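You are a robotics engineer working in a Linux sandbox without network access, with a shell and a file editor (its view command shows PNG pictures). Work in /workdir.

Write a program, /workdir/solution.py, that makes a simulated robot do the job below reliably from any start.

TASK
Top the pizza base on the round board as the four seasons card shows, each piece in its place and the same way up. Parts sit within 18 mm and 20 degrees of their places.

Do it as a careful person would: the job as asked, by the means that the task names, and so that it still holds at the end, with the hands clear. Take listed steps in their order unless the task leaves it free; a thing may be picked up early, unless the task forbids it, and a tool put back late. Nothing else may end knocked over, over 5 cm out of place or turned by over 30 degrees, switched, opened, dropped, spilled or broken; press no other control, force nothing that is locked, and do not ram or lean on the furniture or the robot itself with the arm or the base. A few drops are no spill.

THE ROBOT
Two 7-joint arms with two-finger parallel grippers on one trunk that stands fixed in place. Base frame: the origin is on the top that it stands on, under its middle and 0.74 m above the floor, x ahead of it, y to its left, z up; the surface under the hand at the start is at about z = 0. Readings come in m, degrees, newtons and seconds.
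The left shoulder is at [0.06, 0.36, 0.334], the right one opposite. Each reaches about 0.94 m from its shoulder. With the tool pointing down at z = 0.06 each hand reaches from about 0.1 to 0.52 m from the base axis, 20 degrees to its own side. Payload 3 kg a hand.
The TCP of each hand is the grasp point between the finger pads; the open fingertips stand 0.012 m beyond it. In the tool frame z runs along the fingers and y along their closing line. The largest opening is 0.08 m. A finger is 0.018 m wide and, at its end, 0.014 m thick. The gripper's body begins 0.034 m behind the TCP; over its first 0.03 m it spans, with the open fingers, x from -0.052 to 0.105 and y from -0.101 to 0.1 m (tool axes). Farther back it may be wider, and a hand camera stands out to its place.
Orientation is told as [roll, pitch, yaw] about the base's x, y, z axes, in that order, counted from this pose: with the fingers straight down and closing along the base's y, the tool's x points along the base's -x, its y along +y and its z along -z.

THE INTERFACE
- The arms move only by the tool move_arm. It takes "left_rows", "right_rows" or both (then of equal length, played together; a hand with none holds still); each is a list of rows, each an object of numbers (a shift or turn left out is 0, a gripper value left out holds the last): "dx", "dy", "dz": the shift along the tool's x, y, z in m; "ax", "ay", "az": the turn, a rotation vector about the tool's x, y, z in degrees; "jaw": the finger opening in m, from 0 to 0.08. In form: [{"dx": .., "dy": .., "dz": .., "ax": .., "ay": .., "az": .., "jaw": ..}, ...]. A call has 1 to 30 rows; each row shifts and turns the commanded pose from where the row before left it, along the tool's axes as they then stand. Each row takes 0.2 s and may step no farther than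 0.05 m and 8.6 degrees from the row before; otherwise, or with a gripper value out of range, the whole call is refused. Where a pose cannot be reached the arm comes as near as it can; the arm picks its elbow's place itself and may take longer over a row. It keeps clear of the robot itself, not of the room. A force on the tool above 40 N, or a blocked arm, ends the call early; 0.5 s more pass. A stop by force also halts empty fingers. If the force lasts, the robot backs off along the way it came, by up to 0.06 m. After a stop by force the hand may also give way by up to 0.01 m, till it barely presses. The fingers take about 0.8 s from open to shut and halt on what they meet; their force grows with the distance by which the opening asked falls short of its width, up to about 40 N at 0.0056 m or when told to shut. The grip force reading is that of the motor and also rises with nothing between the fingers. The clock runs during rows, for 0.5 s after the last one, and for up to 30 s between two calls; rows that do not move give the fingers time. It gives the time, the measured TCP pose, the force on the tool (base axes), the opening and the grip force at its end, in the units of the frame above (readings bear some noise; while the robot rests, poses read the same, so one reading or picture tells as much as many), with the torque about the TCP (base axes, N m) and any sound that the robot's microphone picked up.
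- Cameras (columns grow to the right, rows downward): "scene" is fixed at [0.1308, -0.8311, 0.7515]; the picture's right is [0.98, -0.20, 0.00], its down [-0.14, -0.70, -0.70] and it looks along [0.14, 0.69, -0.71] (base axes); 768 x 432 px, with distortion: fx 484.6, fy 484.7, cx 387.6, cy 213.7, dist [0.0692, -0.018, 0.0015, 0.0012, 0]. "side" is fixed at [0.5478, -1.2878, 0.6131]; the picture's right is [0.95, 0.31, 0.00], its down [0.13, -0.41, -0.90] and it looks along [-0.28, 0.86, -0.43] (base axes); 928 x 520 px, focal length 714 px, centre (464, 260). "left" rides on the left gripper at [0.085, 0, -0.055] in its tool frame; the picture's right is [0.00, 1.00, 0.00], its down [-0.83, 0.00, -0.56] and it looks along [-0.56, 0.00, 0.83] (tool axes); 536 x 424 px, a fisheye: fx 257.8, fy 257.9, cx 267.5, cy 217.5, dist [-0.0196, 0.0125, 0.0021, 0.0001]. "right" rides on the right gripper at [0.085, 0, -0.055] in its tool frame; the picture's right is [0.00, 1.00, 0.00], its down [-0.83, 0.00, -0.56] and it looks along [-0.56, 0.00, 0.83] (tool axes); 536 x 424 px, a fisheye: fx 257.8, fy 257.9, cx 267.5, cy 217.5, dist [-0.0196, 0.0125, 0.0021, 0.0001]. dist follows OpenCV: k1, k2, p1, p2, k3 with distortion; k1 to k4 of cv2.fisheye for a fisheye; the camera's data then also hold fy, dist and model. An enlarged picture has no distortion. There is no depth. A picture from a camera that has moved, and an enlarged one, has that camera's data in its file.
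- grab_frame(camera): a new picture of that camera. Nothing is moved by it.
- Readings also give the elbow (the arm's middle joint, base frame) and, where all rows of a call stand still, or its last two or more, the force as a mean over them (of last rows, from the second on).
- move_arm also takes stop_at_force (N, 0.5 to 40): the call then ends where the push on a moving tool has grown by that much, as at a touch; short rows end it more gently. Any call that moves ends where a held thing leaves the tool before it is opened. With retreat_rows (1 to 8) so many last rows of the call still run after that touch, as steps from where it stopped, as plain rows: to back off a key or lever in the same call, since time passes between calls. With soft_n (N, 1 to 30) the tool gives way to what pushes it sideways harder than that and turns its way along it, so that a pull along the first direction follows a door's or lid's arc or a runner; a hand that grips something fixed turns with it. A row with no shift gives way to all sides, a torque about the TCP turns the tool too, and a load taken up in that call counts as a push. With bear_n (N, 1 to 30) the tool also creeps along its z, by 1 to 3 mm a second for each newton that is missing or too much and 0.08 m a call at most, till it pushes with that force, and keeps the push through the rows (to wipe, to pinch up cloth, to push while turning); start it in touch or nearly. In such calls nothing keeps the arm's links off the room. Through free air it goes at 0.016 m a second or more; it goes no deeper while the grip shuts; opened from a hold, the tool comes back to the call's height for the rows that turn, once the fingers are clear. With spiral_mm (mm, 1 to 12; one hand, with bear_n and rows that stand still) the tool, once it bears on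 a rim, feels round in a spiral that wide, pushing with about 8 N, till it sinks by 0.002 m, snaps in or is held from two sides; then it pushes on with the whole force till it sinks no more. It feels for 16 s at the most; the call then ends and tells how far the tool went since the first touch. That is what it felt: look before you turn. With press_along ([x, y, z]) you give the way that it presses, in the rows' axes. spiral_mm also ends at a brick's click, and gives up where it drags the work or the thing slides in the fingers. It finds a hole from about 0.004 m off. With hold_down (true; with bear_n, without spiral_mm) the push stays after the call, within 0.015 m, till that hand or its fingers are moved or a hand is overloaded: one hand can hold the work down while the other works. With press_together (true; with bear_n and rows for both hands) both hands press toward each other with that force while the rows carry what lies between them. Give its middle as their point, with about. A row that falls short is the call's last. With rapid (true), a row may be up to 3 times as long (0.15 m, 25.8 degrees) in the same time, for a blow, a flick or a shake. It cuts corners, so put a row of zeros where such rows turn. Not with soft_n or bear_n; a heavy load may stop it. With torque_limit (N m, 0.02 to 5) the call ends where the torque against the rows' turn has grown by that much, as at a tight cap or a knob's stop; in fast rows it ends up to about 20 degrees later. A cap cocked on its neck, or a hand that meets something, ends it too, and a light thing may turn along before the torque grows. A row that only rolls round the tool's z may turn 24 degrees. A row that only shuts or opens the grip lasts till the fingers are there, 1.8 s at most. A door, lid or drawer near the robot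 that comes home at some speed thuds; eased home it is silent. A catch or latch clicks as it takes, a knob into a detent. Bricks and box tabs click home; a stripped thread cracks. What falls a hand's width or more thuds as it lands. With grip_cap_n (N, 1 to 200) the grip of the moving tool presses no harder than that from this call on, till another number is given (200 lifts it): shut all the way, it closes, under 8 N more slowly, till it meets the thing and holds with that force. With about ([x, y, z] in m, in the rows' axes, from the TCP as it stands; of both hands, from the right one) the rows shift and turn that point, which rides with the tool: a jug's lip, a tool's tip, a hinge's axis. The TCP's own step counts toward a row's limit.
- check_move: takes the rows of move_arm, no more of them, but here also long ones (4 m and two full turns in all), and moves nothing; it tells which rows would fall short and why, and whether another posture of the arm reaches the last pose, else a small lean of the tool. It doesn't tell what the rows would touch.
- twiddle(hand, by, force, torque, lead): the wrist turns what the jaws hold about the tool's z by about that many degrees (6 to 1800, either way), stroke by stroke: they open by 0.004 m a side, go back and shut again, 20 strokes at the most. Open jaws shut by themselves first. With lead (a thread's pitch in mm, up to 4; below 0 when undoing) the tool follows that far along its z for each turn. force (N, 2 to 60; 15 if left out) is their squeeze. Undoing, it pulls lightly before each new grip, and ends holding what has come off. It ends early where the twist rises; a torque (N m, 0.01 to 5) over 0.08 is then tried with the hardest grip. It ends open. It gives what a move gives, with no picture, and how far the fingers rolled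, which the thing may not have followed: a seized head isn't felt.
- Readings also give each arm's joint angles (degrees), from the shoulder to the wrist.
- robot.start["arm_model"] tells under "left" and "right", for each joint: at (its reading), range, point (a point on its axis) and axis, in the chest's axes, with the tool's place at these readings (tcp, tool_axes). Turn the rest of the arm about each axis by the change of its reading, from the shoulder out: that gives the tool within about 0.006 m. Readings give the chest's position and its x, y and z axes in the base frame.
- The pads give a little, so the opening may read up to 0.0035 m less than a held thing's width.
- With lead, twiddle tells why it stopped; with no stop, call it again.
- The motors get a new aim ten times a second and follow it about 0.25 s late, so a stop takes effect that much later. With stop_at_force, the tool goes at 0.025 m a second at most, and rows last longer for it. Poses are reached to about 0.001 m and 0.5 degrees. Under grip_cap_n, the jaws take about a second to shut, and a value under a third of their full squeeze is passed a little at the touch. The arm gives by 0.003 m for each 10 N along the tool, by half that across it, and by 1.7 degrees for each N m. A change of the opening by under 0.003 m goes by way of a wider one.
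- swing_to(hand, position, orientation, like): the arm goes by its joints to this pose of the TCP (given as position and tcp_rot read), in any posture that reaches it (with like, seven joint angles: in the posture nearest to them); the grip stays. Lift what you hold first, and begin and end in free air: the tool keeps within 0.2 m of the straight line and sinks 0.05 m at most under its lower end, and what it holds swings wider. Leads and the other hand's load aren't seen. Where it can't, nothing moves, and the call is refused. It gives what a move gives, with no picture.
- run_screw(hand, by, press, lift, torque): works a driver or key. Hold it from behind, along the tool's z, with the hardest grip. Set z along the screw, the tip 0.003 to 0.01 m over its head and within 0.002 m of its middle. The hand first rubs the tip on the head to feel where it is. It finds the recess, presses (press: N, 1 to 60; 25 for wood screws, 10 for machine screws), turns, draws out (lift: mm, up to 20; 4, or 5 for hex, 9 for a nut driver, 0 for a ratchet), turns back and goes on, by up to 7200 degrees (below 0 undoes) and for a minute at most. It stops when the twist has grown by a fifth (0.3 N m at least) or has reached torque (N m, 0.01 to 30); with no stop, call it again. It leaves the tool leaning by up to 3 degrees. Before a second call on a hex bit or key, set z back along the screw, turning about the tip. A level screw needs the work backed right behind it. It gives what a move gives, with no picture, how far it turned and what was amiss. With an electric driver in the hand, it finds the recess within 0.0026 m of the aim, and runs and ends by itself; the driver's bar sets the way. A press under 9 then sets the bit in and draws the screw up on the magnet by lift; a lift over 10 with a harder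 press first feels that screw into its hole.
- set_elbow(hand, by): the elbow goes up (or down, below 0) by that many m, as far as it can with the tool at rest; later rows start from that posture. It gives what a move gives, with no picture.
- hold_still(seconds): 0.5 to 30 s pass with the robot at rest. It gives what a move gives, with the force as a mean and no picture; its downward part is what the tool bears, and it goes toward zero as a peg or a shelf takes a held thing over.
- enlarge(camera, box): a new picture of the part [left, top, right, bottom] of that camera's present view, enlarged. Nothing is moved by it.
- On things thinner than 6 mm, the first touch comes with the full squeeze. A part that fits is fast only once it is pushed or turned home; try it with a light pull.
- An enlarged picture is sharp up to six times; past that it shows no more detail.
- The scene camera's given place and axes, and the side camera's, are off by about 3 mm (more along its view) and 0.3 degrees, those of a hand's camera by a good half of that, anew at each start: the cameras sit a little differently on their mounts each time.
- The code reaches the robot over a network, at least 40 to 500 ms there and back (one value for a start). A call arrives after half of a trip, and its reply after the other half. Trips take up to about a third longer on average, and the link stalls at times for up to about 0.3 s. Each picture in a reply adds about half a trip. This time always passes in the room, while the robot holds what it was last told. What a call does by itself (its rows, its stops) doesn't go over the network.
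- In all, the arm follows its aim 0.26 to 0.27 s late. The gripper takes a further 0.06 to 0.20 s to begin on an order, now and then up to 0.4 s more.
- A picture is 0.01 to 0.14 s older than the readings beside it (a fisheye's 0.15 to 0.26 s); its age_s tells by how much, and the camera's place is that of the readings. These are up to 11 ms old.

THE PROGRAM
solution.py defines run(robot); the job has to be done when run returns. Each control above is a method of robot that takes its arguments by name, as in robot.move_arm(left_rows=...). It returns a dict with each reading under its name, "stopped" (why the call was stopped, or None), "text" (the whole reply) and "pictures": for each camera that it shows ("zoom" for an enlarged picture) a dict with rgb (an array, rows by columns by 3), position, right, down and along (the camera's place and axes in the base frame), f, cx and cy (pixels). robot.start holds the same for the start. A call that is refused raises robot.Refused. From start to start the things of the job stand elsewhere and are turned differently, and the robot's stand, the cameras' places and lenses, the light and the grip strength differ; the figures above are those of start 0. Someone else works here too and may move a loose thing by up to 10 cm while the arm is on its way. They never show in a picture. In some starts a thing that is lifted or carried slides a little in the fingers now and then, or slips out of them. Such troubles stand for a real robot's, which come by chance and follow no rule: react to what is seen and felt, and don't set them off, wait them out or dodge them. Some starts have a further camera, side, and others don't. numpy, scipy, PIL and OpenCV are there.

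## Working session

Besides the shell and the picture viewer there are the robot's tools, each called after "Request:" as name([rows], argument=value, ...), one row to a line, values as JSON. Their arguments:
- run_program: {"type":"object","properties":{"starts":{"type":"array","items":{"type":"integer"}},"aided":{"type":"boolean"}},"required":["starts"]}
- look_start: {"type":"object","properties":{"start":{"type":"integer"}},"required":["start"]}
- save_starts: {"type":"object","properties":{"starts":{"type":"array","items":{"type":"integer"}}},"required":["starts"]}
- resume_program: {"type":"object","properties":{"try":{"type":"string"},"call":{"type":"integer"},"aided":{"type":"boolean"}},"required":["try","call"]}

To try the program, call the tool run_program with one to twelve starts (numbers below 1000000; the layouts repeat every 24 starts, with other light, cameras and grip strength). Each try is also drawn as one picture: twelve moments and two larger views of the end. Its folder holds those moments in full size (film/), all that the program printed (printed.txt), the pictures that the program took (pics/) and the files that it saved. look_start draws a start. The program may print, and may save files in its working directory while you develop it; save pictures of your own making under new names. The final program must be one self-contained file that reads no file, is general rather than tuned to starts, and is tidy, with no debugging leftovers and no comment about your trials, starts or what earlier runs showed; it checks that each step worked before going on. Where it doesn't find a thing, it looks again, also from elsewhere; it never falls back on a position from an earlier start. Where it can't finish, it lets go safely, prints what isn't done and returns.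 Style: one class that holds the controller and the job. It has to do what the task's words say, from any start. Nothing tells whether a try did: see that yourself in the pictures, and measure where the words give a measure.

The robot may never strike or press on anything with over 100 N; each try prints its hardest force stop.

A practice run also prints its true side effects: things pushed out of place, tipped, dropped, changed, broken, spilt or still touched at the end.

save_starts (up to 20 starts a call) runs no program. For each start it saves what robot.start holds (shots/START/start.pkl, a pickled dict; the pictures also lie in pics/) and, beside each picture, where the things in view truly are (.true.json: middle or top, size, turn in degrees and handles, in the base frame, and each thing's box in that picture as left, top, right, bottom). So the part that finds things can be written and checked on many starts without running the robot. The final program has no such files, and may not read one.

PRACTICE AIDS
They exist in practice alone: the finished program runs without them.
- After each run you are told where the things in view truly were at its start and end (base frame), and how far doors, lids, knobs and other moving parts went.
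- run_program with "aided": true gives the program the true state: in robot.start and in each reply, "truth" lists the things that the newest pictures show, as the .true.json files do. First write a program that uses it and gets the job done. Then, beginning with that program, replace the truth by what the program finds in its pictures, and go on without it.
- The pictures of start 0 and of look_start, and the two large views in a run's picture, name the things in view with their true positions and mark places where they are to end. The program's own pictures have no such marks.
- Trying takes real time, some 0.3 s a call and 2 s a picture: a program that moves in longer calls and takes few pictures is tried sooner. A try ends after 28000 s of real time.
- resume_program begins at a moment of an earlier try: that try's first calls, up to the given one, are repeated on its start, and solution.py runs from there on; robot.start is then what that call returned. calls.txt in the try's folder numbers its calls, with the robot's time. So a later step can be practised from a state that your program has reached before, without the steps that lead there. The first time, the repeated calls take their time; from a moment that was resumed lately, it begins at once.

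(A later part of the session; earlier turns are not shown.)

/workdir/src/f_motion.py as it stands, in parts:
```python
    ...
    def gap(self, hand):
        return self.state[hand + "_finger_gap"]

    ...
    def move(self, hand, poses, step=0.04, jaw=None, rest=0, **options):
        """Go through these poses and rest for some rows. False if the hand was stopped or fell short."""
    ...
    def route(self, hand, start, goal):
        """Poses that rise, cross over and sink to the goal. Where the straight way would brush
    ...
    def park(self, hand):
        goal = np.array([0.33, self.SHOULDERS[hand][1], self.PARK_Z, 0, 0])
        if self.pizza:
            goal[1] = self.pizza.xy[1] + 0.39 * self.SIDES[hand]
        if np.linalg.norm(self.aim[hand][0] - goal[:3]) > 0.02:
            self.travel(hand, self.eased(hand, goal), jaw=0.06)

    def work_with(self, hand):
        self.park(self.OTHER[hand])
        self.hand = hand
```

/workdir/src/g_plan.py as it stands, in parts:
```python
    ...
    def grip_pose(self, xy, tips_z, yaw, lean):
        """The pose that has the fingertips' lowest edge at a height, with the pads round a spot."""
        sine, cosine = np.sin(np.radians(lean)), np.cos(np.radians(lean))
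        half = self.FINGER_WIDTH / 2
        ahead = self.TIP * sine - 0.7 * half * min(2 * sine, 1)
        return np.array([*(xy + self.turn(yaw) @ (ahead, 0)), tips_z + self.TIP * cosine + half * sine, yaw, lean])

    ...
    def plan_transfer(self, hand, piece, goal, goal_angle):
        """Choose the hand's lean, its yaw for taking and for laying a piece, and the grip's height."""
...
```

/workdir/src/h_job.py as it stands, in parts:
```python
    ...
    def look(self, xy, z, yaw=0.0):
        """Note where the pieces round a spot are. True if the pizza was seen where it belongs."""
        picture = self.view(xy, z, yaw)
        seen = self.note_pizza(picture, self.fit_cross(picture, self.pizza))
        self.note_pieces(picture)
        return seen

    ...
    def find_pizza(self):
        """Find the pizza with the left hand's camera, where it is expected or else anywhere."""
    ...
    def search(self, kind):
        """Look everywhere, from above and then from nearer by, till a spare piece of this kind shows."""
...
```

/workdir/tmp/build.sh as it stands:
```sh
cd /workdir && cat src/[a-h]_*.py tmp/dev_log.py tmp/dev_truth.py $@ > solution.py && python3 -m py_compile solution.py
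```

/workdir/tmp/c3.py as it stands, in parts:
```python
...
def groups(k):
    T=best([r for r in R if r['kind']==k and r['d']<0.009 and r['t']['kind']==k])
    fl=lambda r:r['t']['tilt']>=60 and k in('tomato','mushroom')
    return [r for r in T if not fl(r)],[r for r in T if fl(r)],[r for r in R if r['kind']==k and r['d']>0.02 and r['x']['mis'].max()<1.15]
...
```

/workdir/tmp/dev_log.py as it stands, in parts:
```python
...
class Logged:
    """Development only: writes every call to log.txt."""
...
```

```bash
cd /workdir; for r in 022_start112 023_start112 024_start112; do echo "=== $r"; sed -n '/^class Probe/,$p' runs/$r/solution.py | grep -v "^$" | sed -n 9,45p; done; for d in runs/023* runs/024* runs/025*; do echo "== $d"; cat $d/printed.txt; done | cut -c1-300
```

```text
=== 022_start112
            self.work_with(hand)
            piece.floor = self.TRAY_Z
            plan = self.plan_transfer(hand, piece, piece.xy, 0)
            pose = lambda z: self.grip_pose(plan.origin, z, plan.take_yaw, plan.lean)
            self.travel(hand, pose(0.04), jaw=0.051); self.move(hand, [pose(plan.take_z)], step=0.005, stop_at_force=3)
            out = [mode]
            def note(tag=''):
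                out.append('%s%.1f/%.1f%s' % (tag, self.gap(hand) * 1000, self.state[hand + '_grip_force'], '!' if self.state['stopped'] else ''))
            for i in range(8):
                if mode == 'A': self.move(hand, [], jaw=0.0315, grip_cap_n=7)
                else:
                    ramp = np.linspace(0.040, 0.030, 11) if mode == 'C' else np.linspace(0.040, 0.032, 13)
                    self.state = self.robot.move_arm(**{hand + '_rows': [{'jaw': float(j)} for j in ramp]}, grip_cap_n=7)
                note()
                if mode in 'BD':
                    self.move(hand, [pose(0.03)], step=0.01); note('^')
                    self.move(hand, [pose(plan.take_z + 0.0005)], step=0.005)
                self.move(hand, [], jaw=0.051)
            print(' '.join(out))
            self.move(hand, [pose(0.05)])
        self.park(self.hand)
def run(robot):
    Probe(Logged(robot)).run()
=== 023_start112
            self.work_with(hand)
            piece.floor = self.TRAY_Z
            plan = self.plan_transfer(hand, piece, piece.xy, 0)
            pose = lambda z: self.grip_pose(plan.origin, z, plan.take_yaw, plan.lean)
            self.travel(hand, pose(0.04), jaw=0.051); self.move(hand, [pose(plan.take_z)], step=0.005, stop_at_force=3)
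            out = [mode]
            def note(tag=''):
                out.append('%s%.1f/%.1f%s' % (tag, self.gap(hand) * 1000, self.state[hand + '_grip_force'], '!' if self.state['stopped'] else ''))
            for i in range(8):
                if mode == 'A': self.move(hand, [], jaw=0, grip_cap_n=1)
                if mode == 'B': self.move(hand, [], jaw=0, grip_cap_n=2.5)
                if mode == 'C': self.move(hand, [], jaw=0.040, grip_cap_n=200); self.move(hand, [], jaw=0.0335)
                if mode == 'D': self.move(hand, [], jaw=0.0335, grip_cap_n=200)
                note()
                self.move(hand, [], rest=4); note('>')
                self.move(hand, [], jaw=0.051)
            print(' '.join(out))
            self.move(hand, [pose(0.05)])
        self.park(self.hand)
def run(robot):
    Probe(Logged(robot)).run()
=== 024_start112
            self.work_with(hand)
            piece.floor = self.TRAY_Z
            plan = self.plan_transfer(hand, piece, piece.xy, 0)
            pose = lambda z: self.grip_pose(plan.origin, z, plan.take_yaw, plan.lean)
            self.travel(hand, pose(0.04), jaw=0.051); self.move(hand, [pose(plan.take_z)], step=0.005, stop_at_force=3)
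            out = [mode]
            def note(tag=''):
                out.append('%s%.1f/%.1f%s' % (tag, self.gap(hand) * 1000, self.state[hand + '_grip_force'], '!' if self.state['stopped'] else ''))
            cap, jaw = dict(A=(1, 0.0315), B=(2, 0.0315), C=(1, 0.033), D=(2, 0.030))[mode]
            for i in range(8):
                self.move(hand, [], jaw=jaw, grip_cap_n=cap)
                note()
                self.move(hand, [], rest=12); note('>')
                self.move(hand, [], jaw=0.046)
            print(' '.join(out))
            self.move(hand, [pose(0.05)])
        self.park(self.hand)
def run(robot):
    Probe(Logged(robot)).run()
== runs/023_start112
A 35.2/0.7 >31.1/4.0 35.1/0.8 >30.5/2.3 35.3/0.9 >29.7/11.3 32.0/3.4 >31.3/2.7 30.6/11.6 >28.9/4.2 32.4/1.0 >32.2/0.8 31.9/2.0 >31.9/1.1 32.3/1.2 >32.3/0.5
B 32.9/5.5 >32.3/3.5 33.2/5.7 >32.4/3.4 32.0/4.6 >31.8/3.7 34.6/1.8 >30.9/4.9 34.4/1.8 >30.6/5.3 33.4/3.3 >33.2/2.2 32.9/5.3 >32.2/2.9 34.1/2.2 >29.1/12.0
C 33.9/0.1! >33.7/1.4 33.7/1.0 >33.7/0.7 34.0/2.0! >36.1/0.0! 33.7/1.2! >33.7/1.7 33.7/1.0 >33.8/1.3! 33.0/0.2! >33.4/0.8 33.6/0.0! >33.5/0.3 29.1/19.0 >33.5/0.5
D 34.2/2.0 >34.2/2.0 33.6/1.7! >33.6/2.5 34.0/2.2 >34.0/1.7 33.8/2.2! >33.8/2.2 34.1/1.9 >34.1/1.8 33.2/3.2 >36.8/0.0! 35.9/0.0! >33.6/1.5 34.8/5.9! >33.8/2.1
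== runs/023_start71
A 35.3/0.6 >35.3/0.9 35.5/0.6 >35.5/0.9 36.4/0.6 >32.6/2.7 33.7/5.7 >32.6/3.0 35.6/0.6 >35.6/0.7 35.5/0.6 >35.5/1.2 36.0/1.1 >36.0/1.0 35.3/0.7 >35.3/1.2
B 34.1/1.5 >27.3/9.7 32.1/8.1 >27.8/4.4 31.0/10.6 >27.0/5.1 31.3/0.4 >26.2/0.0 28.5/1.9 >27.3/3.3 27.3/8.0 >27.1/5.0 30.0/1.8 >27.3/4.4 27.2/0.3 >27.1/5.3
C 33.9/0.2! >33.5/2.0 33.3/0.0! >33.5/0.2 33.7/0.8 >33.6/0.0 33.6/0.0 >33.6/0.7 33.7/0.1 >33.7/0.6 33.7/0.2 >33.8/0.5 33.6/0.3 >33.6/0.3 34.0/0.0 >34.0/0.2
D 33.9/2.5! >33.9/1.7 33.7/2.7! >33.6/2.4 34.0/1.8! >34.0/2.2 33.9/2.2! >33.9/2.3 33.3/10.1 >33.8/0.5! 34.0/0.7 >33.8/0.5 33.7/1.2 >33.9/0.4 34.2/0.8 >33.9/0.9
== runs/024_start112
A 35.2/0.7 >32.1/3.2! 34.3/1.0 >34.3/1.3 34.1/0.6 >34.1/0.5 34.5/1.0 >34.5/0.9 34.1/0.9 >34.1/1.4 33.9/1.7 >33.8/1.0 35.3/0.9 >35.3/0.8 33.2/6.5 >31.7/2.8!
B 33.8/1.5 >32.6/3.1 34.6/8.0 >32.1/3.2 33.7/5.0 >32.9/2.5 31.7/4.5 >32.6/7.4! 34.4/2.3 >34.1/1.5 34.9/0.8 >34.9/0.7 34.2/1.6 >34.1/1.6 35.0/1.2 >31.8/1.9!
C 36.0/0.5 >33.0/0.0! 33.0/0.8 >33.2/1.0! 34.0/0.9 >46.9/0.1! 33.1/1.0 >33.1/0.6! 33.7/9.7 >33.1/0.2! 32.6/1.2 >33.2/0.5 33.4/0.0 >33.4/0.3 32.4/0.9 >32.4/0.6
D 33.5/1.7 >33.5/2.2 33.7/0.2 >31.3/5.0 34.6/8.4 >32.8/2.8 33.9/6.6 >32.5/2.8 33.7/1.5 >33.7/2.3 34.2/4.7 >33.4/2.1 34.0/5.7 >32.9/2.2 34.5/1.9 >34.6/1.3
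== runs/024_start41
A 35.3/0.7 >35.3/0.4 35.6/0.8 >35.6/0.4 33.1/2.7 >33.1/2.4 34.6/1.4 >34.6/1.7 34.7/1.6 >34.7/1.0 35.4/0.8 >32.1/2.8 35.5/0.5 >35.5/0.4 33.4/2.1 >32.9/2.0
B 32.9/0.9 >32.5/2.9 33.5/6.5 >32.6/3.0! 34.8/1.3 >34.6/0.8 35.0/1.4 >32.9/2.7 33.3/0.8 >46.1/0.0! 32.1/6.7 >31.3/0.0! 31.4/1.8! >31.4/0.9 31.8/1.0 >31.4/0.0!
C 35.7/1.0 >35.7/1.4 36.1/0.7 >36.1/1.0 36.1/0.6 >36.1/0.2 36.4/0.4 >33.8/2.3! 35.9/0.8 >35.9/0.6 36.4/0.7 >36.4/0.7 36.5/0.3 >34.2/2.0 36.5/0.9 >36.5/0.9
D 33.2/5.4 >32.5/3.7 35.2/1.5 >32.1/3.4 35.0/1.0 >35.0/1.5 35.4/1.2 >30.0/0.0! 30.9/0.5 >29.8/0.8 29.3/3.3 >30.0/0.4 30.1/0.4 >30.0/0.5! 25.3/15.8 >30.0/0.6
== runs/024_start71
A 35.4/0.7 >35.4/0.6 36.2/0.6 >32.4/3.1 36.5/0.6 >33.0/2.8 36.4/7.7 >33.7/2.5 35.8/1.2 >35.8/1.2 34.7/7.1 >33.6/2.1 35.9/0.9 >35.9/0.4 33.6/4.5 >32.4/3.1
B 34.0/6.5 >32.6/2.1 34.7/1.1 >40.0/0.1! 31.8/1.2 >31.7/0.8 31.2/0.7! >31.2/1.3 28.5/22.6 >31.5/0.0! 31.4/0.0 >31.4/0.1 31.6/0.0 >31.6/0.0 30.8/0.9 >31.7/0.0
C 36.3/0.1 >36.3/0.7 36.5/0.7 >32.9/0.5! 33.3/0.6 >33.3/0.8 32.6/1.3 >33.2/0.4 33.6/0.5 >33.0/0.2 28.0/17.2 >33.1/0.1 33.1/0.1 >33.1/0.4 33.5/0.4 >33.5/0.3
D 32.9/7.4 >31.7/4.1 33.6/5.4 >32.9/2.6 34.0/3.3 >33.7/2.3 34.6/1.7 >34.6/1.3 35.1/1.9 >35.1/2.0 34.4/8.1 >33.2/2.4 34.8/1.4 >34.8/1.6 33.8/4.7 >33.5/2.3
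== runs/025_start102
1: 35.4/0.8 ^35.3/0.3 35.3; 34.5/0.9 ^34.4/1.1 34.4; 33.2/7.7 ^32.4/3.2 32.4; 33.7/7.8 ^32.5/2.9 32.5; 33.3/1.6 ^33.7/2.3 33.7; 36.1/0.8 ^36.1/0.7 36.1;
2: 35.2/1.3 ^35.1/0.3 35.1; 35.1/6.1 ^34.0/1.9 34.0; 36.0/0.4 ^35.8/1.0 35.8; 34.0/1.1 ^34.0/0.7 34.0; 35.3/1.0 ^35.2/0.5 35.2; 35.4/0.5 ^35.4/0.3 35.4;
3: 35.2/5.0 ^32.5/3.3 32.5; 34.6/0.6 ^34.9/1.0 34.9; 32.6/7.4 ^32.7/3.1 32.7; 36.3/0.8 ^25.3/0.1! 0.0; 0.2/1.1 ^0.2/1.3 0.2;
0: 35.3/1.4 ^35.1/1.0 35.1; 36.4/0.2 ^22.8/0.1! 0.0; 32.3/4.6 ^32.7/3.1 32.7; 36.3/1.1 ^36.3/1.1 36.3; 32.8/6.1 ^32.3/3.0 32.3; 36.5/0.8 ^25.8/0.0! 0.0;
== runs/025_start112
1: 35.2/0.7 ^25.3/0.0! 0.0; 33.6/5.4 ^32.6/2.9 32.6; 35.1/1.4 ^35.1/1.0 35.1; 35.2/0.4 ^35.2/0.7 35.2; 35.7/0.1 ^35.7/0.8 35.7; 36.7/1.2 ^25.9/0.1! 0.0;
2: 35.4/9.5 ^33.5/2.2 33.5; 34.6/3.3 ^34.0/1.6 34.0; 33.3/4.5 ^32.6/2.5 32.6; 34.1/1.5 ^33.9/1.2 34.0; 35.0/0.6 ^35.2/0.8 35.2; 34.4/1.7 ^34.3/1.3 34.3;
3: 36.6/0.6 ^32.2/2.4 30.3; 35.2/0.8 ^35.2/1.0 35.2; 34.9/1.9 ^34.9/1.5 34.9; 34.3/1.3 ^34.3/0.9 34.3; 34.5/1.3 ^34.5/1.1 34.5; 33.6/3.9 ^33.0/2.4 33.0;
0: 35.5/1.3 ^35.5/0.6 35.5; 35.6/9.3 ^33.7/2.3 33.7; 35.9/0.7 ^35.9/1.0 35.9; 36.3/0.5 ^19.8/0.0! 0.2; 0.0/15.0 ^0.0/15.4 0.0;
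== runs/025_start41
1: 35.4/0.8 ^35.3/0.8 35.3; 34.4/1.1 ^34.4/1.0 34.4; 36.0/0.7 ^35.8/1.0 35.8; 35.7/0.3 ^35.6/0.6 35.6; 35.4/1.7 ^35.6/0.4 35.6; 36.3/0.9 ^31.8/3.1 31.9;
2: 36.4/1.1 ^35.9/0.7 35.9; 31.8/5.9 ^30.4/3.1 30.4; 35.2/0.5 ^30.1/3.1 30.5; 34.7/0.8 ^34.7/0.6 34.7; 35.1/0.9 ^24.4/0.0! 0.0; 36.5/0.2 ^31.6/2.7 31.6;
3: 36.2/0.5 ^36.2/0.2 36.2; 33.4/1.2 ^32.2/3.2 32.2; 35.6/0.8 ^35.6/0.3 35.6; 35.2/1.1 ^34.6/0.7 34.6; 33.3/8.1 ^30.8/3.8 30.9; 31.9/12.5 ^31.8/3.8 32.0;
0: 35.3/0.9 ^35.3/0.7 35.3; 33.4/2.0 ^33.2/1.9 33.2; 35.7/1.5 ^35.7/0.6 35.7; 34.9/1.6 ^34.9/1.1 34.9; 36.1/0.5 ^36.0/0.5 36.0; 35.4/0.8 ^35.4/0.8 35.4;
== runs/025_start71
1: 35.4/0.6 ^35.4/0.7 35.4; 34.2/1.5 ^34.2/1.1 34.2; 33.9/0.8 ^34.0/1.1 34.0; 35.1/0.9 ^35.1/0.0 35.1; 36.2/0.9 ^36.2/0.8 36.2; 33.6/1.4 ^33.6/1.6 33.6;
2: 32.6/3.9 ^32.2/2.7 32.2; 31.9/3.3 ^31.9/2.7 31.9; 35.2/1.4 ^35.2/1.5 35.1; 34.8/1.1 ^34.8/1.4 34.8; 35.4/0.8 ^35.4/0.7 35.4; 35.2/1.2 ^35.2/1.1 35.2;
3: 35.5/1.3 ^35.5/1.6 35.5; 37.4/0.6 ^33.3/2.4 30.7; 35.4/0.5 ^35.4/1.1 35.4; 35.3/0.3 ^21.4/0.3! 0.0; 35.7/0.3 ^23.7/0.0! 0.0; 35.1/1.5 ^35.1/0.5 35.1;
0: 34.8/7.7 ^33.5/1.5 33.5; 34.6/0.9 ^34.6/1.2 34.6; 36.1/0.1 ^32.7/2.4 33.0; 35.3/1.0 ^35.3/0.7 35.2; 34.1/0.9 ^34.2/1.0 34.2; 35.8/1.2 ^35.8/0.8 35.8;
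```

```bash
cd /workdir; cat tmp/dev_truth.py; cat src/g_plan.py; cat > tmp/probe_wedge.py <<'E'

class Probe(Dev):
    USE_TRUTH = True
    def run(self):
        self.find_pizza(); self.look(self.pizza.xy, 0.2)
        for hand in self.SIDES: self.trays[hand] = Record(xy=self.pizza.xy + (0, 0.26 * self.SIDES[hand]), angle=0)
        pieces = sorted((p for p in self.pieces if p.kind == 'mozzarella'), key=lambda p: -p.xy[1])
        for piece, w in zip(pieces, (0.033, 0.0345, 0.033, 0.0345)):
            hand = 'left' if piece.xy[1] > self.pizza.xy[1] else 'right'
            self.work_with(hand)
            piece.floor = self.TRAY_Z
            out = ['%s %.1f:' % (hand, w * 1000)]
            def note(tag=''):
                out.append('%s%.1f/%.1f%s' % (tag, self.gap(hand) * 1000, self.state[hand + '_grip_force'], '!' if self.state['stopped'] else ''))
            plan = self.plan_transfer(hand, piece, piece.xy, 0)
            pose = lambda z: self.grip_pose(plan.origin, z, plan.take_yaw, plan.lean)
            for i in range(5):
                self.move(hand, self.route(hand, self.pose(hand), pose(0.03)) if i == 0 else [pose(0.03)], jaw=0.051, grip_cap_n=200)
                self.move(hand, [pose(plan.take_z)], step=0.005, stop_at_force=3)
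                self.move(hand, [], jaw=0.039); note('c')
                self.move(hand, [pose(0.024)], step=0.005)
                self.move(hand, [], jaw=w); note('w')
                self.move(hand, [pose(plan.take_z)], step=0.002, stop_at_force=6); note('v')
                out.append('dz%.1f Fz%.1f' % ((self.state[hand + '_position'][2] - pose(plan.take_z)[2]) * 1000, self.state[hand + '_contact_force'][2]))
                self.move(hand, [pose(0.05), pose(0.05) + (0.04, 0, 0, 0, 0), pose(0.05)], step=0.025, rest=6); note('^')
                T = self.robot.last.get('truth'); T = T['things'] if isinstance(T, dict) else T
                z = [t['centre'] for t in T if 'mozz' in t['name'] and np.hypot(*(np.array(t['centre'][:2]) - plan.origin)) < 0.03]
                out.append(str(z))
                self.move(hand, [pose(plan.take_z + 0.001)], step=0.01, stop_at_force=4); out.append('%.1f;\n   ' % (self.gap(hand) * 1000))
                self.move(hand, [], jaw=0.044); self.move(hand, [pose(0.035)])
            print(' '.join(out))
        self.park(self.hand)

def run(robot):
    Probe(Logged(robot)).run()
E
sh tmp/build.sh tmp/probe_wedge.py
```

```text
class Dev(PizzaTopper):
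    """Development only: saves every picture; with truth at hand it can stand in for the detector."""
    n = 0
    USE_TRUTH = False
    def snap(self, hand):
        p = super().snap(hand)
        p['truth'] = self.robot.last.get('truth'); p['gap'] = self.gap(hand)
        p['pizza'] = self.pizza and (self.pizza.xy, self.pizza.angle)
        p['card'] = self.card and (self.card.point, self.card.normal)
        p['trays'] = {h: (t.xy, t.angle) for h, t in self.trays.items()}
        p['dough'] = dict(self.dough); p['by'] = sys._getframe(1).f_code.co_name
        self.n += 1
        pickle.dump(p, open('p%03d.pkl' % self.n, 'wb'))
        self.robot.f.write('   picture %d\n' % self.n)
        return p
    def spot_pieces(self, picture):
        if not self.USE_TRUTH:
            out = super().spot_pieces(picture)
        else:
            T = picture['truth']; T = T['things'] if isinstance(T, dict) else T
            out = []
            for t in T:
                kind = [k for k in self.KINDS if k in t['name']][0]
                xy = np.array(t['centre'][:2])
                if t['foot_top_z'][0] > 0.04: continue
                out.append(Record(kind=kind, xy=xy, floor=self.floor_under(xy), angle=self.wrap(t['yaw']), missed=0, tries=0,
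                                  flipped=float(t['tilt'] > 90 and kind in ('tomato', 'mushroom'))))
        self.robot.f.write('   sees ' + ' '.join('%s%s(%.0f,%.0f%s)' % (p.kind[:4], '!' * (p.flipped > .4), *p.xy * 1000, ',%.0f' % p.angle if p.kind == 'olive' else '') for p in out) + '\n')
        return out
    def take(self, plan):
        self.robot.f.write('   PLAN %s %s %s ' % (plan.piece.kind, plan.hand, plan.origin.round(3)) + ' '.join('%s %.3g' % (k, getattr(plan, k)) for k in ('cost', 'lean', 'hold', 'take_yaw', 'lay_yaw', 'lay_z')) + '\n')
        super().take(plan)
    def recover(self):
        self.robot.f.write('   RECOVER %s\n' % (sys.exc_info()[1],))
        super().recover()

def run(robot):
    Dev(Logged(robot)).run()
    # ------------------------------------------------------------------ planning a grip

    def on_hand(self, pose, points):
        """Points given as ahead, left and up from the TCP, in the base frame."""
        return pose[:3] + points * (-1, 1, -1) @ self.tool_axes(*pose[3:]).T

    def body_room(self, pose):
        """How far the gripper's body stays from the card's plane and the robot's uprights."""
        body = self.on_hand(pose, self.BODY)
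        room = (np.linalg.norm(body[:, None, :2] - self.UPRIGHTS[:, :2], axis=-1) - self.UPRIGHTS[:, 2]).min()
        return min(room, ((body - self.card.point) @ self.card.normal).min()) if self.card else room

    def relief(self, points):
        """The height of the table, the trays, the board or the bare pizza under these points."""
        ground = np.zeros(points.shape[:-1])
        for tray in self.trays.values():
            ground[(np.abs((points - tray.xy) @ self.turn(tray.angle)) < self.TRAY_HALF_SIZE).all(-1)] = self.TRAY_Z
        local = (points - self.pizza.xy) @ self.turn(self.pizza.angle)
        radius = np.linalg.norm(local, axis=-1)
        height = np.where(np.abs(local).min(-1) < self.STRIP_HALF_WIDTH, self.STRIP_Z, self.SAUCE_Z)
        height = np.maximum(height, np.minimum(self.SAUCE_Z + 1.1 * (radius - self.RIM_FOOT), self.RIM_Z))
        return np.select([radius < self.RIM_RADIUS, radius < self.BOARD_RADIUS], [height, self.BOARD_Z], ground)

    def floor_under(self, xy):
        """The height on which most of a piece at this spot rests."""
        return float(np.median(self.relief(xy + self.grid((-0.008, 0.009), (-0.008, 0.009), 0.008))))

    def distance_to(self, piece, points):
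        """How far these points lie outside a piece's outline."""
        shape = self.KINDS[piece.kind]
        local = np.abs((points - piece.xy) @ self.turn(piece.angle))
        local[..., 0] = np.maximum(local[..., 0] - (shape.long - shape.short), 0)
        return np.linalg.norm(local, axis=-1) - shape.short

    def grip_pose(self, xy, tips_z, yaw, lean):
        """The pose that has the fingertips' lowest edge at a height, with the pads round a spot."""
        sine, cosine = np.sin(np.radians(lean)), np.cos(np.radians(lean))
        half = self.FINGER_WIDTH / 2
        ahead = self.TIP * sine - 0.7 * half * min(2 * sine, 1)
        return np.array([*(xy + self.turn(yaw) @ (ahead, 0)), tips_z + self.TIP * cosine + half * sine, yaw, lean])

    def finger_prints(self, pose, width, opening, margin=0.0):
        """Points of the fingertips' undersides as they open from a width."""
        ahead = np.linspace(-1, 1, 5) * self.FINGER_WIDTH / 2
        side = np.linspace(width / 2, opening / 2 + self.FINGER_THICKNESS + margin, 6)
        points = np.stack(np.meshgrid(ahead, np.r_[side, -side], -self.TIP), -1).reshape(-1, 3)
        prints = self.on_hand(pose, points)
        prints[:, :2] += np.sign(points[:, :1]) * margin * self.turn(pose[3])[:, 0]
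        return prints

    def rate_grip(self, hand, xy, floor, yaw, lean, width, opening, others):
        """The cost of having the fingers round a spot in this way, and how high above the floor
        the fingertips have to stay there."""
        pose = self.grip_pose(xy, floor, yaw, lean)
        away = abs(yaw - self.bearing(hand, xy))
        stretch = self.stretch(hand, np.r_[pose[:2], self.CARRY_Z, yaw, lean])
        if away > 105 or not self.FOLDED - 0.035 < stretch < self.STRETCHED or (room := self.body_room(pose)) < 0.004:
            return np.inf, 0.0
        prints = [self.finger_prints(pose, width, opening, margin) for margin in (0.0, 0.0015, 0.003)]
        rises = [max((self.relief(p[:, :2]) - p[:, 2]).max(), 0) for p in prints]
        free = min((self.distance_to(other, prints[0][:, :2]).min() for other in others), default=1.0)
        # Other people's things stand beyond the trays.
        spread = np.abs(self.on_hand(pose, self.BODY)[:, 1] - self.pizza.xy[1]).max()
        repeats = sum(grip.hand == hand and abs(grip.yaw - yaw) < 25 and np.linalg.norm(grip.xy - xy) < 0.012
                      for grip in self.grips)
        # A tightly folded arm has no room for a wrist that is turned far aside.
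        cramp = max(self.FOLDED + 0.04 * min(away / 80, 1) ** 2 - stretch, 0)
        cost = (max(0.005 - free, 0) * 700 + max(-free, 0) * 3000 + np.mean(rises) * 400
                + max(0.025 - room, 0) * 200 + max(spread - 0.40, 0) * 60 + cramp * 100
                + (max(away - 70, 0) / 30) ** 2 + abs(yaw) / 150 + 1.5 * repeats)
        return cost, rises[1]

    def plan_transfer(self, hand, piece, goal, goal_angle):
        """Choose the hand's lean, its yaw for taking and for laying a piece, and the grip's height."""
        shape = self.KINDS[piece.kind]
        goal_floor = self.floor_under(goal)

        def best(xy, floor, yaws, lean, width, slacks):
            near = [p for p in self.pieces if p is not piece and np.linalg.norm(p.xy - xy) < 0.075]
            options = []
            for slack, extra in slacks:
                for yaw in yaws:
                    cost, rise = self.rate_grip(hand, xy, floor, yaw, lean, width, width + slack, near)
                    options.append((cost + extra, rise, yaw, width + slack))
            return min(options)

        if shape.long == shape.short:
            every = np.arange(-180, 180, 4.0)
            grips = [(0.0, 2 * shape.short, every, every)]
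        else:
            halves = np.array([-360, -180, 0, 180])
            grips = [(penalty, 2 * radius, piece.angle + across + halves, goal_angle + across + halves)
                     for penalty, radius, across in ((0.0, shape.short, 0), (2.0, shape.long, 90))]
        plan = Record(cost=np.inf, hand=hand)
        for lean in range(0, 40, 6):
            for penalty, width, take_yaws, lay_yaws in grips:
                penalty += lean / 12 + (lean / 30) ** 4
                if penalty >= plan.cost:
                    continue
                take_cost, take_rise, take_yaw, opening = best(
                    piece.xy, piece.floor, take_yaws, lean, width, [(0.014, 0), (0.007, 2)])
                if take_cost >= plan.cost:
                    continue
                lay_cost, lay_rise, lay_yaw, _ = best(goal, goal_floor, lay_yaws, lean, width, [(0.004, 0)])
                cost = penalty + take_cost + lay_cost
                if cost < plan.cost:
                    hold = max(take_rise + 0.0005, min(lay_rise + 0.0005, shape.hold - lean * 0.0001), 0.002)
                    plan = Record(cost=cost, hand=hand, piece=piece, lean=lean, width=width, opening=opening,
                                  hold=hold, origin=piece.xy, take_yaw=take_yaw, take_z=piece.floor + hold,
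                                  lay_yaw=lay_yaw, lay_z=goal_floor + max(hold, lay_rise) + 0.0005)
        return plan
```

Request:
run_program(starts=[112,71], aided=true)

```text
start 112: the program ran to its end; ended at 329 s after 207 calls; force stops 0; side effects: none; picture: runs/032_start112/film.png
truly, at the start (base frame, m): mozzarella slice middle [0.24, -0.456, 0.015], turned -96.0 degrees; sausage slice middle [0.306, -0.463, 0.014], turned -59.0 degrees; sausage slice middle [0.372, -0.47, 0.014], turned -22.0 degrees; sausage slice middle [0.437, -0.477, 0.014], turned 15.0 degrees; mozzarella slice middle [0.254, 0.114, 0.015], turned -34.0 degrees; black olive middle [0.32, 0.11, 0.017], turned 3.0 degrees; black olive middle [0.386, 0.106, 0.017], turned 40.0 degrees; black olive middle [0.452, 0.102, 0.017], turned 77.0 degrees; mozzarella slice middle [0.247, 0.05, 0.015], turned 26.0 degrees; mushroom cap middle [0.313, 0.046, 0.016], turned 63.0 degrees; mushroom cap middle [0.379, 0.042, 0.016], turned 100.0 degrees; mushroom cap middle [0.445, 0.038, 0.016], turned 137.0 degrees; mozzarella slice middle [0.25, -0.393, 0.015], turned 84.0 degrees; tomato half middle [0.316, -0.4, 0.016], turned 121.0 degrees; tomato half middle [0.381, -0.406, 0.016], turned 158.0 degrees; tomato half middle [0.447, -0.413, 0.016], turned -165.0 degrees
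truly, at the end (base frame, m): mozzarella slice middle [0.226, -0.455, 0.015], turned -94.0 degrees; sausage slice middle [0.306, -0.463, 0.014], turned -59.0 degrees; sausage slice middle [0.372, -0.47, 0.014], turned -22.0 degrees; sausage slice middle [0.437, -0.477, 0.014], turned 15.0 degrees; mozzarella slice middle [0.255, 0.115, 0.014], turned -31.0 degrees; black olive middle [0.32, 0.11, 0.017], turned 3.0 degrees; black olive middle [0.386, 0.106, 0.017], turned 40.0 degrees; black olive middle [0.452, 0.102, 0.017], turned 77.0 degrees; mozzarella slice middle [0.244, 0.051, 0.014], turned 36.0 degrees; mushroom cap middle [0.313, 0.046, 0.016], turned 63.0 degrees; mushroom cap middle [0.379, 0.042, 0.016], turned 100.0 degrees; mushroom cap middle [0.445, 0.038, 0.016], turned 137.0 degrees; mozzarella slice middle [0.252, -0.394, 0.014], turned 84.0 degrees; tomato half middle [0.316, -0.4, 0.016], turned 121.0 degrees; tomato half middle [0.381, -0.406, 0.016], turned 158.0 degrees; tomato half middle [0.447, -0.413, 0.016], turned -165.0 degrees
left 33.0: c39.0/0.0 w32.8/0.1 v32.8/0.0! dz11.1 Fz1.2 ^32.8/0.0 [[0.254, 0.114, 0.015]] 32.8;
    c39.0/0.1 w33.1/0.1 v33.6/1.1! dz9.4 Fz1.5 ^33.0/0.1 [[0.254, 0.114, 0.014]] 33.0;
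    c39.3/0.0 w32.8/0.1 v33.3/1.3! dz9.2 Fz1.9 ^33.0/0.1 [[0.255, 0.115, 0.014]] 33.0;
    c38.8/0.1 w33.0/0.0 v33.0/0.1! dz10.7 Fz0.2 ^33.0/0.1 [[0.255, 0.114, 0.014]] 33.0;
    c39.1/0.0 w33.1/0.1 v33.1/0.0! dz11.0 Fz0.8 ^33.1/0.1 [[0.255, 0.114, 0.014]] 33.1;
   
left 34.5: c39.0/0.0 w33.9/0.1 v34.5/1.9! dz8.5 Fz3.6 ^33.9/0.1 [[0.247, 0.05, 0.015]] 33.9;
    c39.0/0.0 w34.1/0.1 v34.1/0.0! dz10.9 Fz-0.1 ^34.1/0.1 [[0.247, 0.049, 0.015]] 34.1;
    c38.9/0.1 w34.2/0.1 v34.2/0.1! dz9.9 Fz0.9 ^34.2/0.0 [[0.246, 0.048, 0.014]] 34.2;
    c38.8/0.1 w33.9/0.2 v34.4/1.2! dz8.9 Fz0.9 ^34.0/0.0 [[0.245, 0.052, 0.014]] 34.1;
    c39.1/0.0 w34.3/0.1 v34.4/1.3! dz8.7 Fz1.3 ^34.6/0.0 [[0.245, 0.05, 0.014]] 34.4;
   
right 33.0: c38.8/0.0 w32.8/0.1 v32.8/0.0! dz9.5 Fz1.8 ^32.8/0.1 [[0.251, -0.391, 0.015]] 32.8;
    c38.9/0.0 w33.2/0.1 v33.2/0.0! dz9.9 Fz0.7 ^33.2/0.0 [[0.251, -0.393, 0.015]] 33.2;
    c39.2/0.0 w32.7/0.1 v32.7/0.0! dz9.9 Fz1.5 ^32.7/0.0 [[0.252, -0.392, 0.015]] 32.7;
    c39.0/0.0 w33.0/0.1 v33.2/0.6! dz9.9 Fz0.3 ^33.1/0.0 [[0.252, -0.393, 0.015]] 33.1;
    c39.3/0.0 w32.9/0.1 v32.9/0.1! dz10.7 Fz0.5 ^32.9/0.1 [[0.252, -0.393, 0.014]] 32.9;
   
right 34.5: c39.2/0.0 w34.9/0.1 v34.6/0.6! dz8.2 Fz1.1 ^34.2/0.1 [[0.239, -0.456, 0.015]] 34.2;
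    c39.5/0.1 w34.6/0.0 v34.2/0.1! dz6.7 Fz-0.1 ^34.2/0.0 [[0.236, -0.456, 0.015]] 34.2;
    c39.5/0.1 w34.2/0.0 v34.6/0.8! dz4.9 Fz1.3 ^34.3/0.0 [[0.232, -0.455, 0.015]] 34.3;
    c39.1/0.1 w34.4/0.1 v34.3/0.0! dz4.8 Fz1.0 ^34.5/0.0 [[0.229, -0.455, 0.015]] 34.7;
    c39.5/0.1 w34.2/0.0 v34.5/1.0 dz0.9 Fz1.8 ^34.5/0.0 [[0.226, -0.455, 0.015]] 34.5;

start 71: the program ran to its end; ended at 333 s after 207 calls; force stops 0; side effects: none; picture: runs/032_start71/film.png
truly, at the start (base frame, m): mozzarella slice middle [0.262, -0.47, 0.015], turned -87.0 degrees; sausage slice middle [0.328, -0.467, 0.014], turned -50.0 degrees; sausage slice middle [0.394, -0.463, 0.014], turned -13.0 degrees; sausage slice middle [0.46, -0.46, 0.014], turned 24.0 degrees; mozzarella slice middle [0.192, 0.087, 0.015], turned -24.0 degrees; black olive middle [0.258, 0.094, 0.017], turned 13.0 degrees; black olive middle [0.324, 0.101, 0.017], turned 50.0 degrees; black olive middle [0.389, 0.107, 0.017], turned 87.0 degrees; mozzarella slice middle [0.196, 0.023, 0.015], turned 36.0 degrees; mushroom cap middle [0.262, 0.03, 0.016], turned 73.0 degrees; mushroom cap middle [0.327, 0.037, 0.016], turned 110.0 degrees; mushroom cap middle [0.393, 0.043, 0.016], turned 147.0 degrees; mozzarella slice middle [0.262, -0.406, 0.015], turned 93.0 degrees; tomato half middle [0.328, -0.403, 0.016], turned 130.0 degrees; tomato half middle [0.393, -0.399, 0.016], turned 167.0 degrees; tomato half middle [0.459, -0.396, 0.016], turned -156.0 degrees
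truly, at the end (base frame, m): mozzarella slice middle [0.243, -0.471, 0.015], turned -90.0 degrees; sausage slice middle [0.328, -0.467, 0.014], turned -50.0 degrees; sausage slice middle [0.394, -0.463, 0.014], turned -13.0 degrees; sausage slice middle [0.46, -0.46, 0.014], turned 24.0 degrees; mozzarella slice middle [0.191, 0.085, 0.014], turned -23.0 degrees; black olive middle [0.258, 0.094, 0.017], turned 13.0 degrees; black olive middle [0.324, 0.101, 0.017], turned 50.0 degrees; black olive middle [0.389, 0.107, 0.017], turned 87.0 degrees; mozzarella slice middle [0.23, 0.023, 0.015], turned 34.0 degrees; mushroom cap middle [0.266, 0.031, 0.016], turned 74.0 degrees; mushroom cap middle [0.327, 0.037, 0.016], turned 110.0 degrees; mushroom cap middle [0.393, 0.043, 0.016], turned 147.0 degrees; mozzarella slice middle [0.244, -0.406, 0.014], turned 91.0 degrees; tomato half middle [0.328, -0.403, 0.016], turned 130.0 degrees; tomato half middle [0.393, -0.399, 0.016], turned 167.0 degrees; tomato half middle [0.459, -0.396, 0.016], turned -156.0 degrees
left 33.0: c39.1/0.1 w33.0/0.1 v33.5/1.7! dz8.3 Fz2.5 ^33.1/0.0 [[0.192, 0.087, 0.015]] 33.5;
    c39.1/0.1 w33.2/0.1 v33.2/0.2! dz9.9 Fz0.7 ^33.2/0.0 [[0.192, 0.088, 0.015]] 33.2;
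    c39.0/0.0 w32.9/0.0 v33.3/2.4! dz8.5 Fz3.3 ^32.6/0.0 [[0.191, 0.087, 0.015]] 32.6;
    c39.0/0.1 w32.8/0.0 v32.9/0.3! dz9.3 Fz0.7 ^32.8/0.0 [[0.192, 0.087, 0.015]] 32.8;
    c38.7/0.1 w32.9/0.1 v32.7/0.2! dz10.5 Fz0.7 ^32.6/0.1 [[0.191, 0.086, 0.015]] 32.6;
   
left 34.5: c38.6/0.1 w34.6/0.1 v34.7/1.8! dz8.0 Fz1.3 ^34.4/0.1 [] 34.4;
    c38.7/0.1 w34.3/0.1 v34.3/0.0 dz1.0 Fz0.4 ^34.3/0.1 [] 34.3;
    c38.5/0.1 w34.9/0.1 v34.9/0.2 dz1.3 Fz-0.5 ^34.9/0.0 [] 34.9;
    c38.5/0.1 w34.8/0.1 v34.8/0.1 dz1.9 Fz0.2 ^34.8/0.0 [] 34.8;
    c38.4/0.0 w34.5/0.1 v34.5/0.0 dz1.5 Fz-0.1 ^34.5/0.1 [] 34.5;
   
right 33.0: c39.4/0.1 w33.3/0.0 v33.3/0.1! dz10.9 Fz-0.5 ^33.3/0.1 [[0.262, -0.406, 0.015]] 33.3;
    c38.8/0.1 w32.8/0.2 v33.1/0.6! dz7.5 Fz0.7 ^33.2/0.1 [[0.258, -0.406, 0.014]] 33.2;
    c39.3/0.1 w32.9/0.0 v32.9/0.1! dz4.9 Fz-0.3 ^32.9/0.1 [[0.252, -0.406, 0.014]] 32.9;
    c38.9/0.1 w32.9/0.0 v32.9/0.0! dz2.1 Fz0.5 ^32.9/0.0 [[0.246, -0.406, 0.014]] 33.3;
    c38.9/0.0 w33.0/0.1 v33.3/0.0 dz0.9 Fz0.5 ^33.2/0.0 [[0.244, -0.406, 0.014]] 33.1;
   
right 34.5: c39.0/0.0 w34.3/0.1 v34.5/0.6 dz1.5 Fz1.8 ^34.1/0.1 [[0.245, -0.47, 0.015]] 34.1;
    c39.3/0.0 w34.2/0.0 v34.3/0.0 dz1.4 Fz0.9 ^34.2/0.1 [[0.244, -0.47, 0.015]] 34.3;
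    c39.2/0.1 w34.3/0.1 v34.3/0.1 dz2.0 Fz-0.4 ^34.3/0.0 [[0.244, -0.47, 0.015]] 34.3;
    c39.1/0.1 w34.4/0.1 v34.4/0.2 dz2.2 Fz0.3 ^34.4/0.0 [[0.244, -0.47, 0.015]] 34.4;
    c39.3/0.1 w34.7/0.1 v34.7/0.0 dz1.2 Fz0.0 ^34.7/0.1 [[0.243, -0.471, 0.015]] 34.7;
```

```bash
cd /workdir; python3 - <<'E'
import glob,re
for f in sorted(glob.glob('runs/02[89]*/log.txt')+glob.glob('runs/030*/log.txt')):
    L=open(f).read().split('\n')
    for i,l in enumerate(L):
        if 'RECOVER' in l and 'slipped' in l:
            j=i
            while 'PLAN' not in L[j]: j-=1
            plan=L[j].split()
            k=max(m for m in range(j,i) if 'move<shut' in L[m])
            g=lambda s:(re.search(r'pos=(\[.*?\])',s)[1],re.search(r'gap=(\S+) g=(\S+)',s).groups())
            print(f[5:-8],plan[1],plan[2],'lean',plan[plan.index('lean')+1],'hold',plan[plan.index('hold')+1],'n',sum('move<shut' in L[m] and 'cap' in L[m] for m in range(j,i)),g(L[k]),'->',[g(s) for s in L[k+1:i] if 'move_arm' in s])
E
```

```text
029_start204 mozzarella right lean 30 hold 0.002 n 5 ('[0.2526, -0.3943, 0.0248]', ('0.0365', '0.4')) -> [('[0.2683, -0.3771, 0.0726]', ('0.0198', '0.1'))]
029_start204 mozzarella right lean 30 hold 0.002 n 1 ('[0.2494, -0.3957, 0.0254]', ('0.0352', '7.3')) -> [('[0.2504, -0.3949, 0.068]', ('0.0227', '0.0'))]
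029_start204 mozzarella right lean 36 hold 0.002 n 2 ('[0.2501, -0.3959, 0.0245]', ('0.0362', '1.7')) -> [('[0.3951, -0.1496, 0.0749]', ('0.0362', '0.1')), ('[0.3248, -0.2169, 0.0583]', ('0.0233', '0.1'))]
029_start204 mozzarella right lean 24 hold 0.002 n 5 ('[0.251, -0.4577, 0.026]', ('0.0358', '0.5')) -> [('[0.3348, -0.3467, 0.0727]', ('0.0217', '0.1'))]
029_start205 mozzarella right lean 24 hold 0.002 n 5 ('[0.2674, -0.4654, 0.0248]', ('0.0327', '5.2')) -> [('[0.4138, -0.2357, 0.0715]', ('0.0327', '3.4')), ('[0.388, -0.2176, 0.0577]', ('0.0157', '0.1'))]
029_start205 olive left lean 0 hold 0.0055 n 1 ('[0.3455, 0.1035, 0.0267]', ('0.0177', '7.3')) -> [('[0.3554, -0.0274, 0.0725]', ('0.0001', '23.5'))]
029_start207 mozzarella left lean 0 hold 0.002 n 2 ('[0.2624, 0.105, 0.0209]', ('0.0349', '6.7')) -> [('[0.2634, 0.105, 0.0629]', ('0.0212', '0.0'))]
029_start214 mozzarella right lean 30 hold 0.002 n 2 ('[0.2567, -0.4084, 0.025]', ('0.0347', '6.0')) -> [('[0.3212, -0.3278, 0.0725]', ('0.0273', '0.0'))]
029_start215 mozzarella left lean 0 hold 0.002 n 1 ('[0.2197, 0.049, 0.021]', ('0.0349', '1.0')) -> [('[0.2221, 0.0486, 0.0699]', ('0.0233', '0.0'))]
030_start216 mozzarella left lean 0 hold 0.002 n 1 ('[0.2655, 0.0507, 0.0221]', ('0.0353', '6.7')) -> [('[0.2647, 0.0506, 0.0605]', ('0.0246', '0.0'))]
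030_start218 mozzarella left lean 0 hold 0.002 n 2 ('[0.2814, 0.044, 0.0225]', ('0.0349', '0.9')) -> [('[0.3126, -0.0236, 0.0709]', ('0.0235', '0.1'))]
030_start223 mozzarella left lean 0 hold 0.002 n 3 ('[0.2415, 0.089, 0.0217]', ('0.0347', '1.3')) -> [('[0.2938, 0.0088, 0.0707]', ('0.0221', '0.1'))]
030_start223 tomato right lean 12 hold 0.002 n 1 ('[0.3312, -0.4187, 0.0239]', ('0.0289', '6.2')) -> [('[0.3543, -0.2819, 0.0714]', ('0.0129', '0.1'))]
```

```bash
cd /workdir; cat > tmp/mstat.py <<'E'
import glob,re,sys,numpy as np
rows=[]
for f in sorted(sum((glob.glob('runs/%s/log.txt'%a) for a in sys.argv[1:]),[])):
    L=open(f).read().split('\n')
    for i,l in enumerate(L):
        if 'PLAN mozzarella' in l:
            p=l.split(); lean=float(p[p.index('lean')+1])
            cl=[];after=[];slip=False;z=None
            for m in L[i+1:i+45]:
                if 'let_go' in m or 'PLAN' in m: break
                if 'RECOVER' in m: slip='slipped' in m; break
                g=re.search(r'gap=(\S+) g=(\S+)',m)
                if not g: continue
                v=(float(g[1])*1000,float(g[2]))
                if 'move<shut' in m:
                    if 'cap' in m: cl.append(v); z=float(re.search(r'pos=\[.*, (.*?)\]',m)[1])
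                elif cl: after.append(v)
            if cl and after: rows.append((f[5:-8],p[2],lean,z,cl,after,slip))
for hand in('left','right'):
  for lo,hi in((0,0),(6,18),(24,40)):
    R=[r for r in rows if r[1]==hand and lo<=r[2]<=hi]
    if not R: continue
    ok=[r for r in R if not r[6]]
    print(hand,lo,hi,'picks',len(R),'closures',sum(len(r[4]) for r in R),'slips',len(R)-len(ok))
    print('   ',' '.join('%.1f/%.1f'%v for v in sorted(min(r[5]) for r in ok)))
E
python3 tmp/mstat.py '028*' '029*' '030*' '026*' '027*'
```

```text
left 0 0 picks 56 closures 122 slips 5
    29.6/3.9 29.8/2.9 30.3/4.1 30.7/4.0 30.9/3.0 30.9/3.8 31.1/3.1 31.1/3.3 31.1/3.4 31.8/2.3 31.8/3.1 32.0/1.9 32.0/1.9 32.2/2.5 32.2/2.8 32.2/2.9 32.2/3.1 32.4/2.7 32.5/2.3 32.6/1.8 32.8/2.2 32.9/1.2 32.9/2.0 33.0/1.7 33.0/2.0 33.3/2.3 33.4/0.8 33.4/1.2 33.5/1.3 33.5/2.1 33.6/1.6 33.6/1.7 33.7/0.2 33.9/0.9 33.9/1.1 33.9/1.4 34.0/0.0 34.0/1.4 34.0/1.7 34.4/0.5 34.5/1.2 34.5/1.7 34.6/1.2 34.6/5.1 34.7/0.3 34.7/0.7 34.8/0.9 34.9/0.9 35.0/0.6 35.1/0.1 35.9/0.8
left 6 18 picks 2 closures 4 slips 0
    32.7/2.4 34.5/1.5
left 24 40 picks 1 closures 5 slips 0
    35.1/0.6
right 0 0 picks 1 closures 1 slips 0
    31.3/2.5
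right 6 18 picks 2 closures 6 slips 0
    32.8/2.7 33.9/1.8
right 24 40 picks 54 closures 145 slips 6
    31.2/2.9 31.3/3.2 31.6/1.0 31.7/3.4 31.9/2.1 31.9/2.4 31.9/3.1 32.1/2.6 32.1/2.7 32.1/2.7 32.1/3.3 32.3/3.0 32.4/2.7 32.5/2.3 32.5/3.0 32.7/2.3 32.7/2.5 32.8/2.9 32.9/2.2 33.3/2.2 33.6/2.0 33.7/1.9 33.7/2.7 33.9/0.9 33.9/1.7 33.9/1.8 34.0/1.4 34.0/2.0 34.1/1.7 34.1/2.0 34.3/1.3 34.5/0.5 34.5/0.7 34.6/1.2 34.7/0.7 34.7/0.8 34.8/0.9 34.9/0.9 35.0/1.2 35.2/1.2 35.3/0.4 35.3/0.7 35.4/0.9 35.4/0.9 35.7/0.6 35.7/0.8 35.8/0.8 35.8/0.8
```

```bash
cd /workdir; cat > tmp/probe_mozz2.py <<'E'

class Probe(Dev):
    USE_TRUTH = True
    def run(self):
        self.find_pizza(); self.look(self.pizza.xy, 0.2)
        for hand in self.SIDES: self.trays[hand] = Record(xy=self.pizza.xy + (0, 0.26 * self.SIDES[hand]), angle=0)
        pieces = sorted((p for p in self.pieces if p.kind == 'mozzarella'), key=lambda p: -p.xy[1])
        f = open('closures.txt', 'w')
        for n, piece in enumerate(pieces):
            hand = 'left' if piece.xy[1] > self.pizza.xy[1] else 'right'
            self.work_with(hand)
            piece.floor = self.TRAY_Z
            plan = self.plan_transfer(hand, piece, piece.xy, 0)
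            if n == 0: plan.lean = 24
            pose = lambda z: self.grip_pose(plan.origin, z, plan.take_yaw, plan.lean)
            self.move(hand, self.route(hand, self.pose(hand), pose(0.03)), jaw=0.051, grip_cap_n=200)
            self.move(hand, [pose(plan.take_z + 0.0005)], step=0.003, stop_at_force=3)
            def rd(): return '%.1f %.1f' % (self.gap(hand) * 1000, self.state[hand + '_grip_force'])
            for i in range(18):
                mode = 'ABC'[(i + n) % 3]
                self.move(hand, [], jaw=0.041 if mode == 'C' else 0.051)
                if mode == 'B':
                    self.state = self.robot.move_arm(**{hand + '_rows': [{'jaw': 0.0, 'dx': 0.001}, {'dx': -0.001}] + [{'dz': 0.0}] * 10}, grip_cap_n=1)
                else:
                    self.move(hand, [], jaw=0.0, grip_cap_n=1)
                a = rd()
                self.move(hand, [], rest=8); b = rd()
                f.write('%s %d %s %d %s %s\n' % (hand, plan.lean, mode, i, a, b)); f.flush()
                if self.gap(hand) < 0.0298: break
            self.move(hand, [], jaw=0.044); self.move(hand, [pose(0.035)])
        self.park(self.hand)

def run(robot):
    Probe(Logged(robot)).run()
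E
sh tmp/build.sh tmp/probe_mozz2.py
```

```text
(no output)
```

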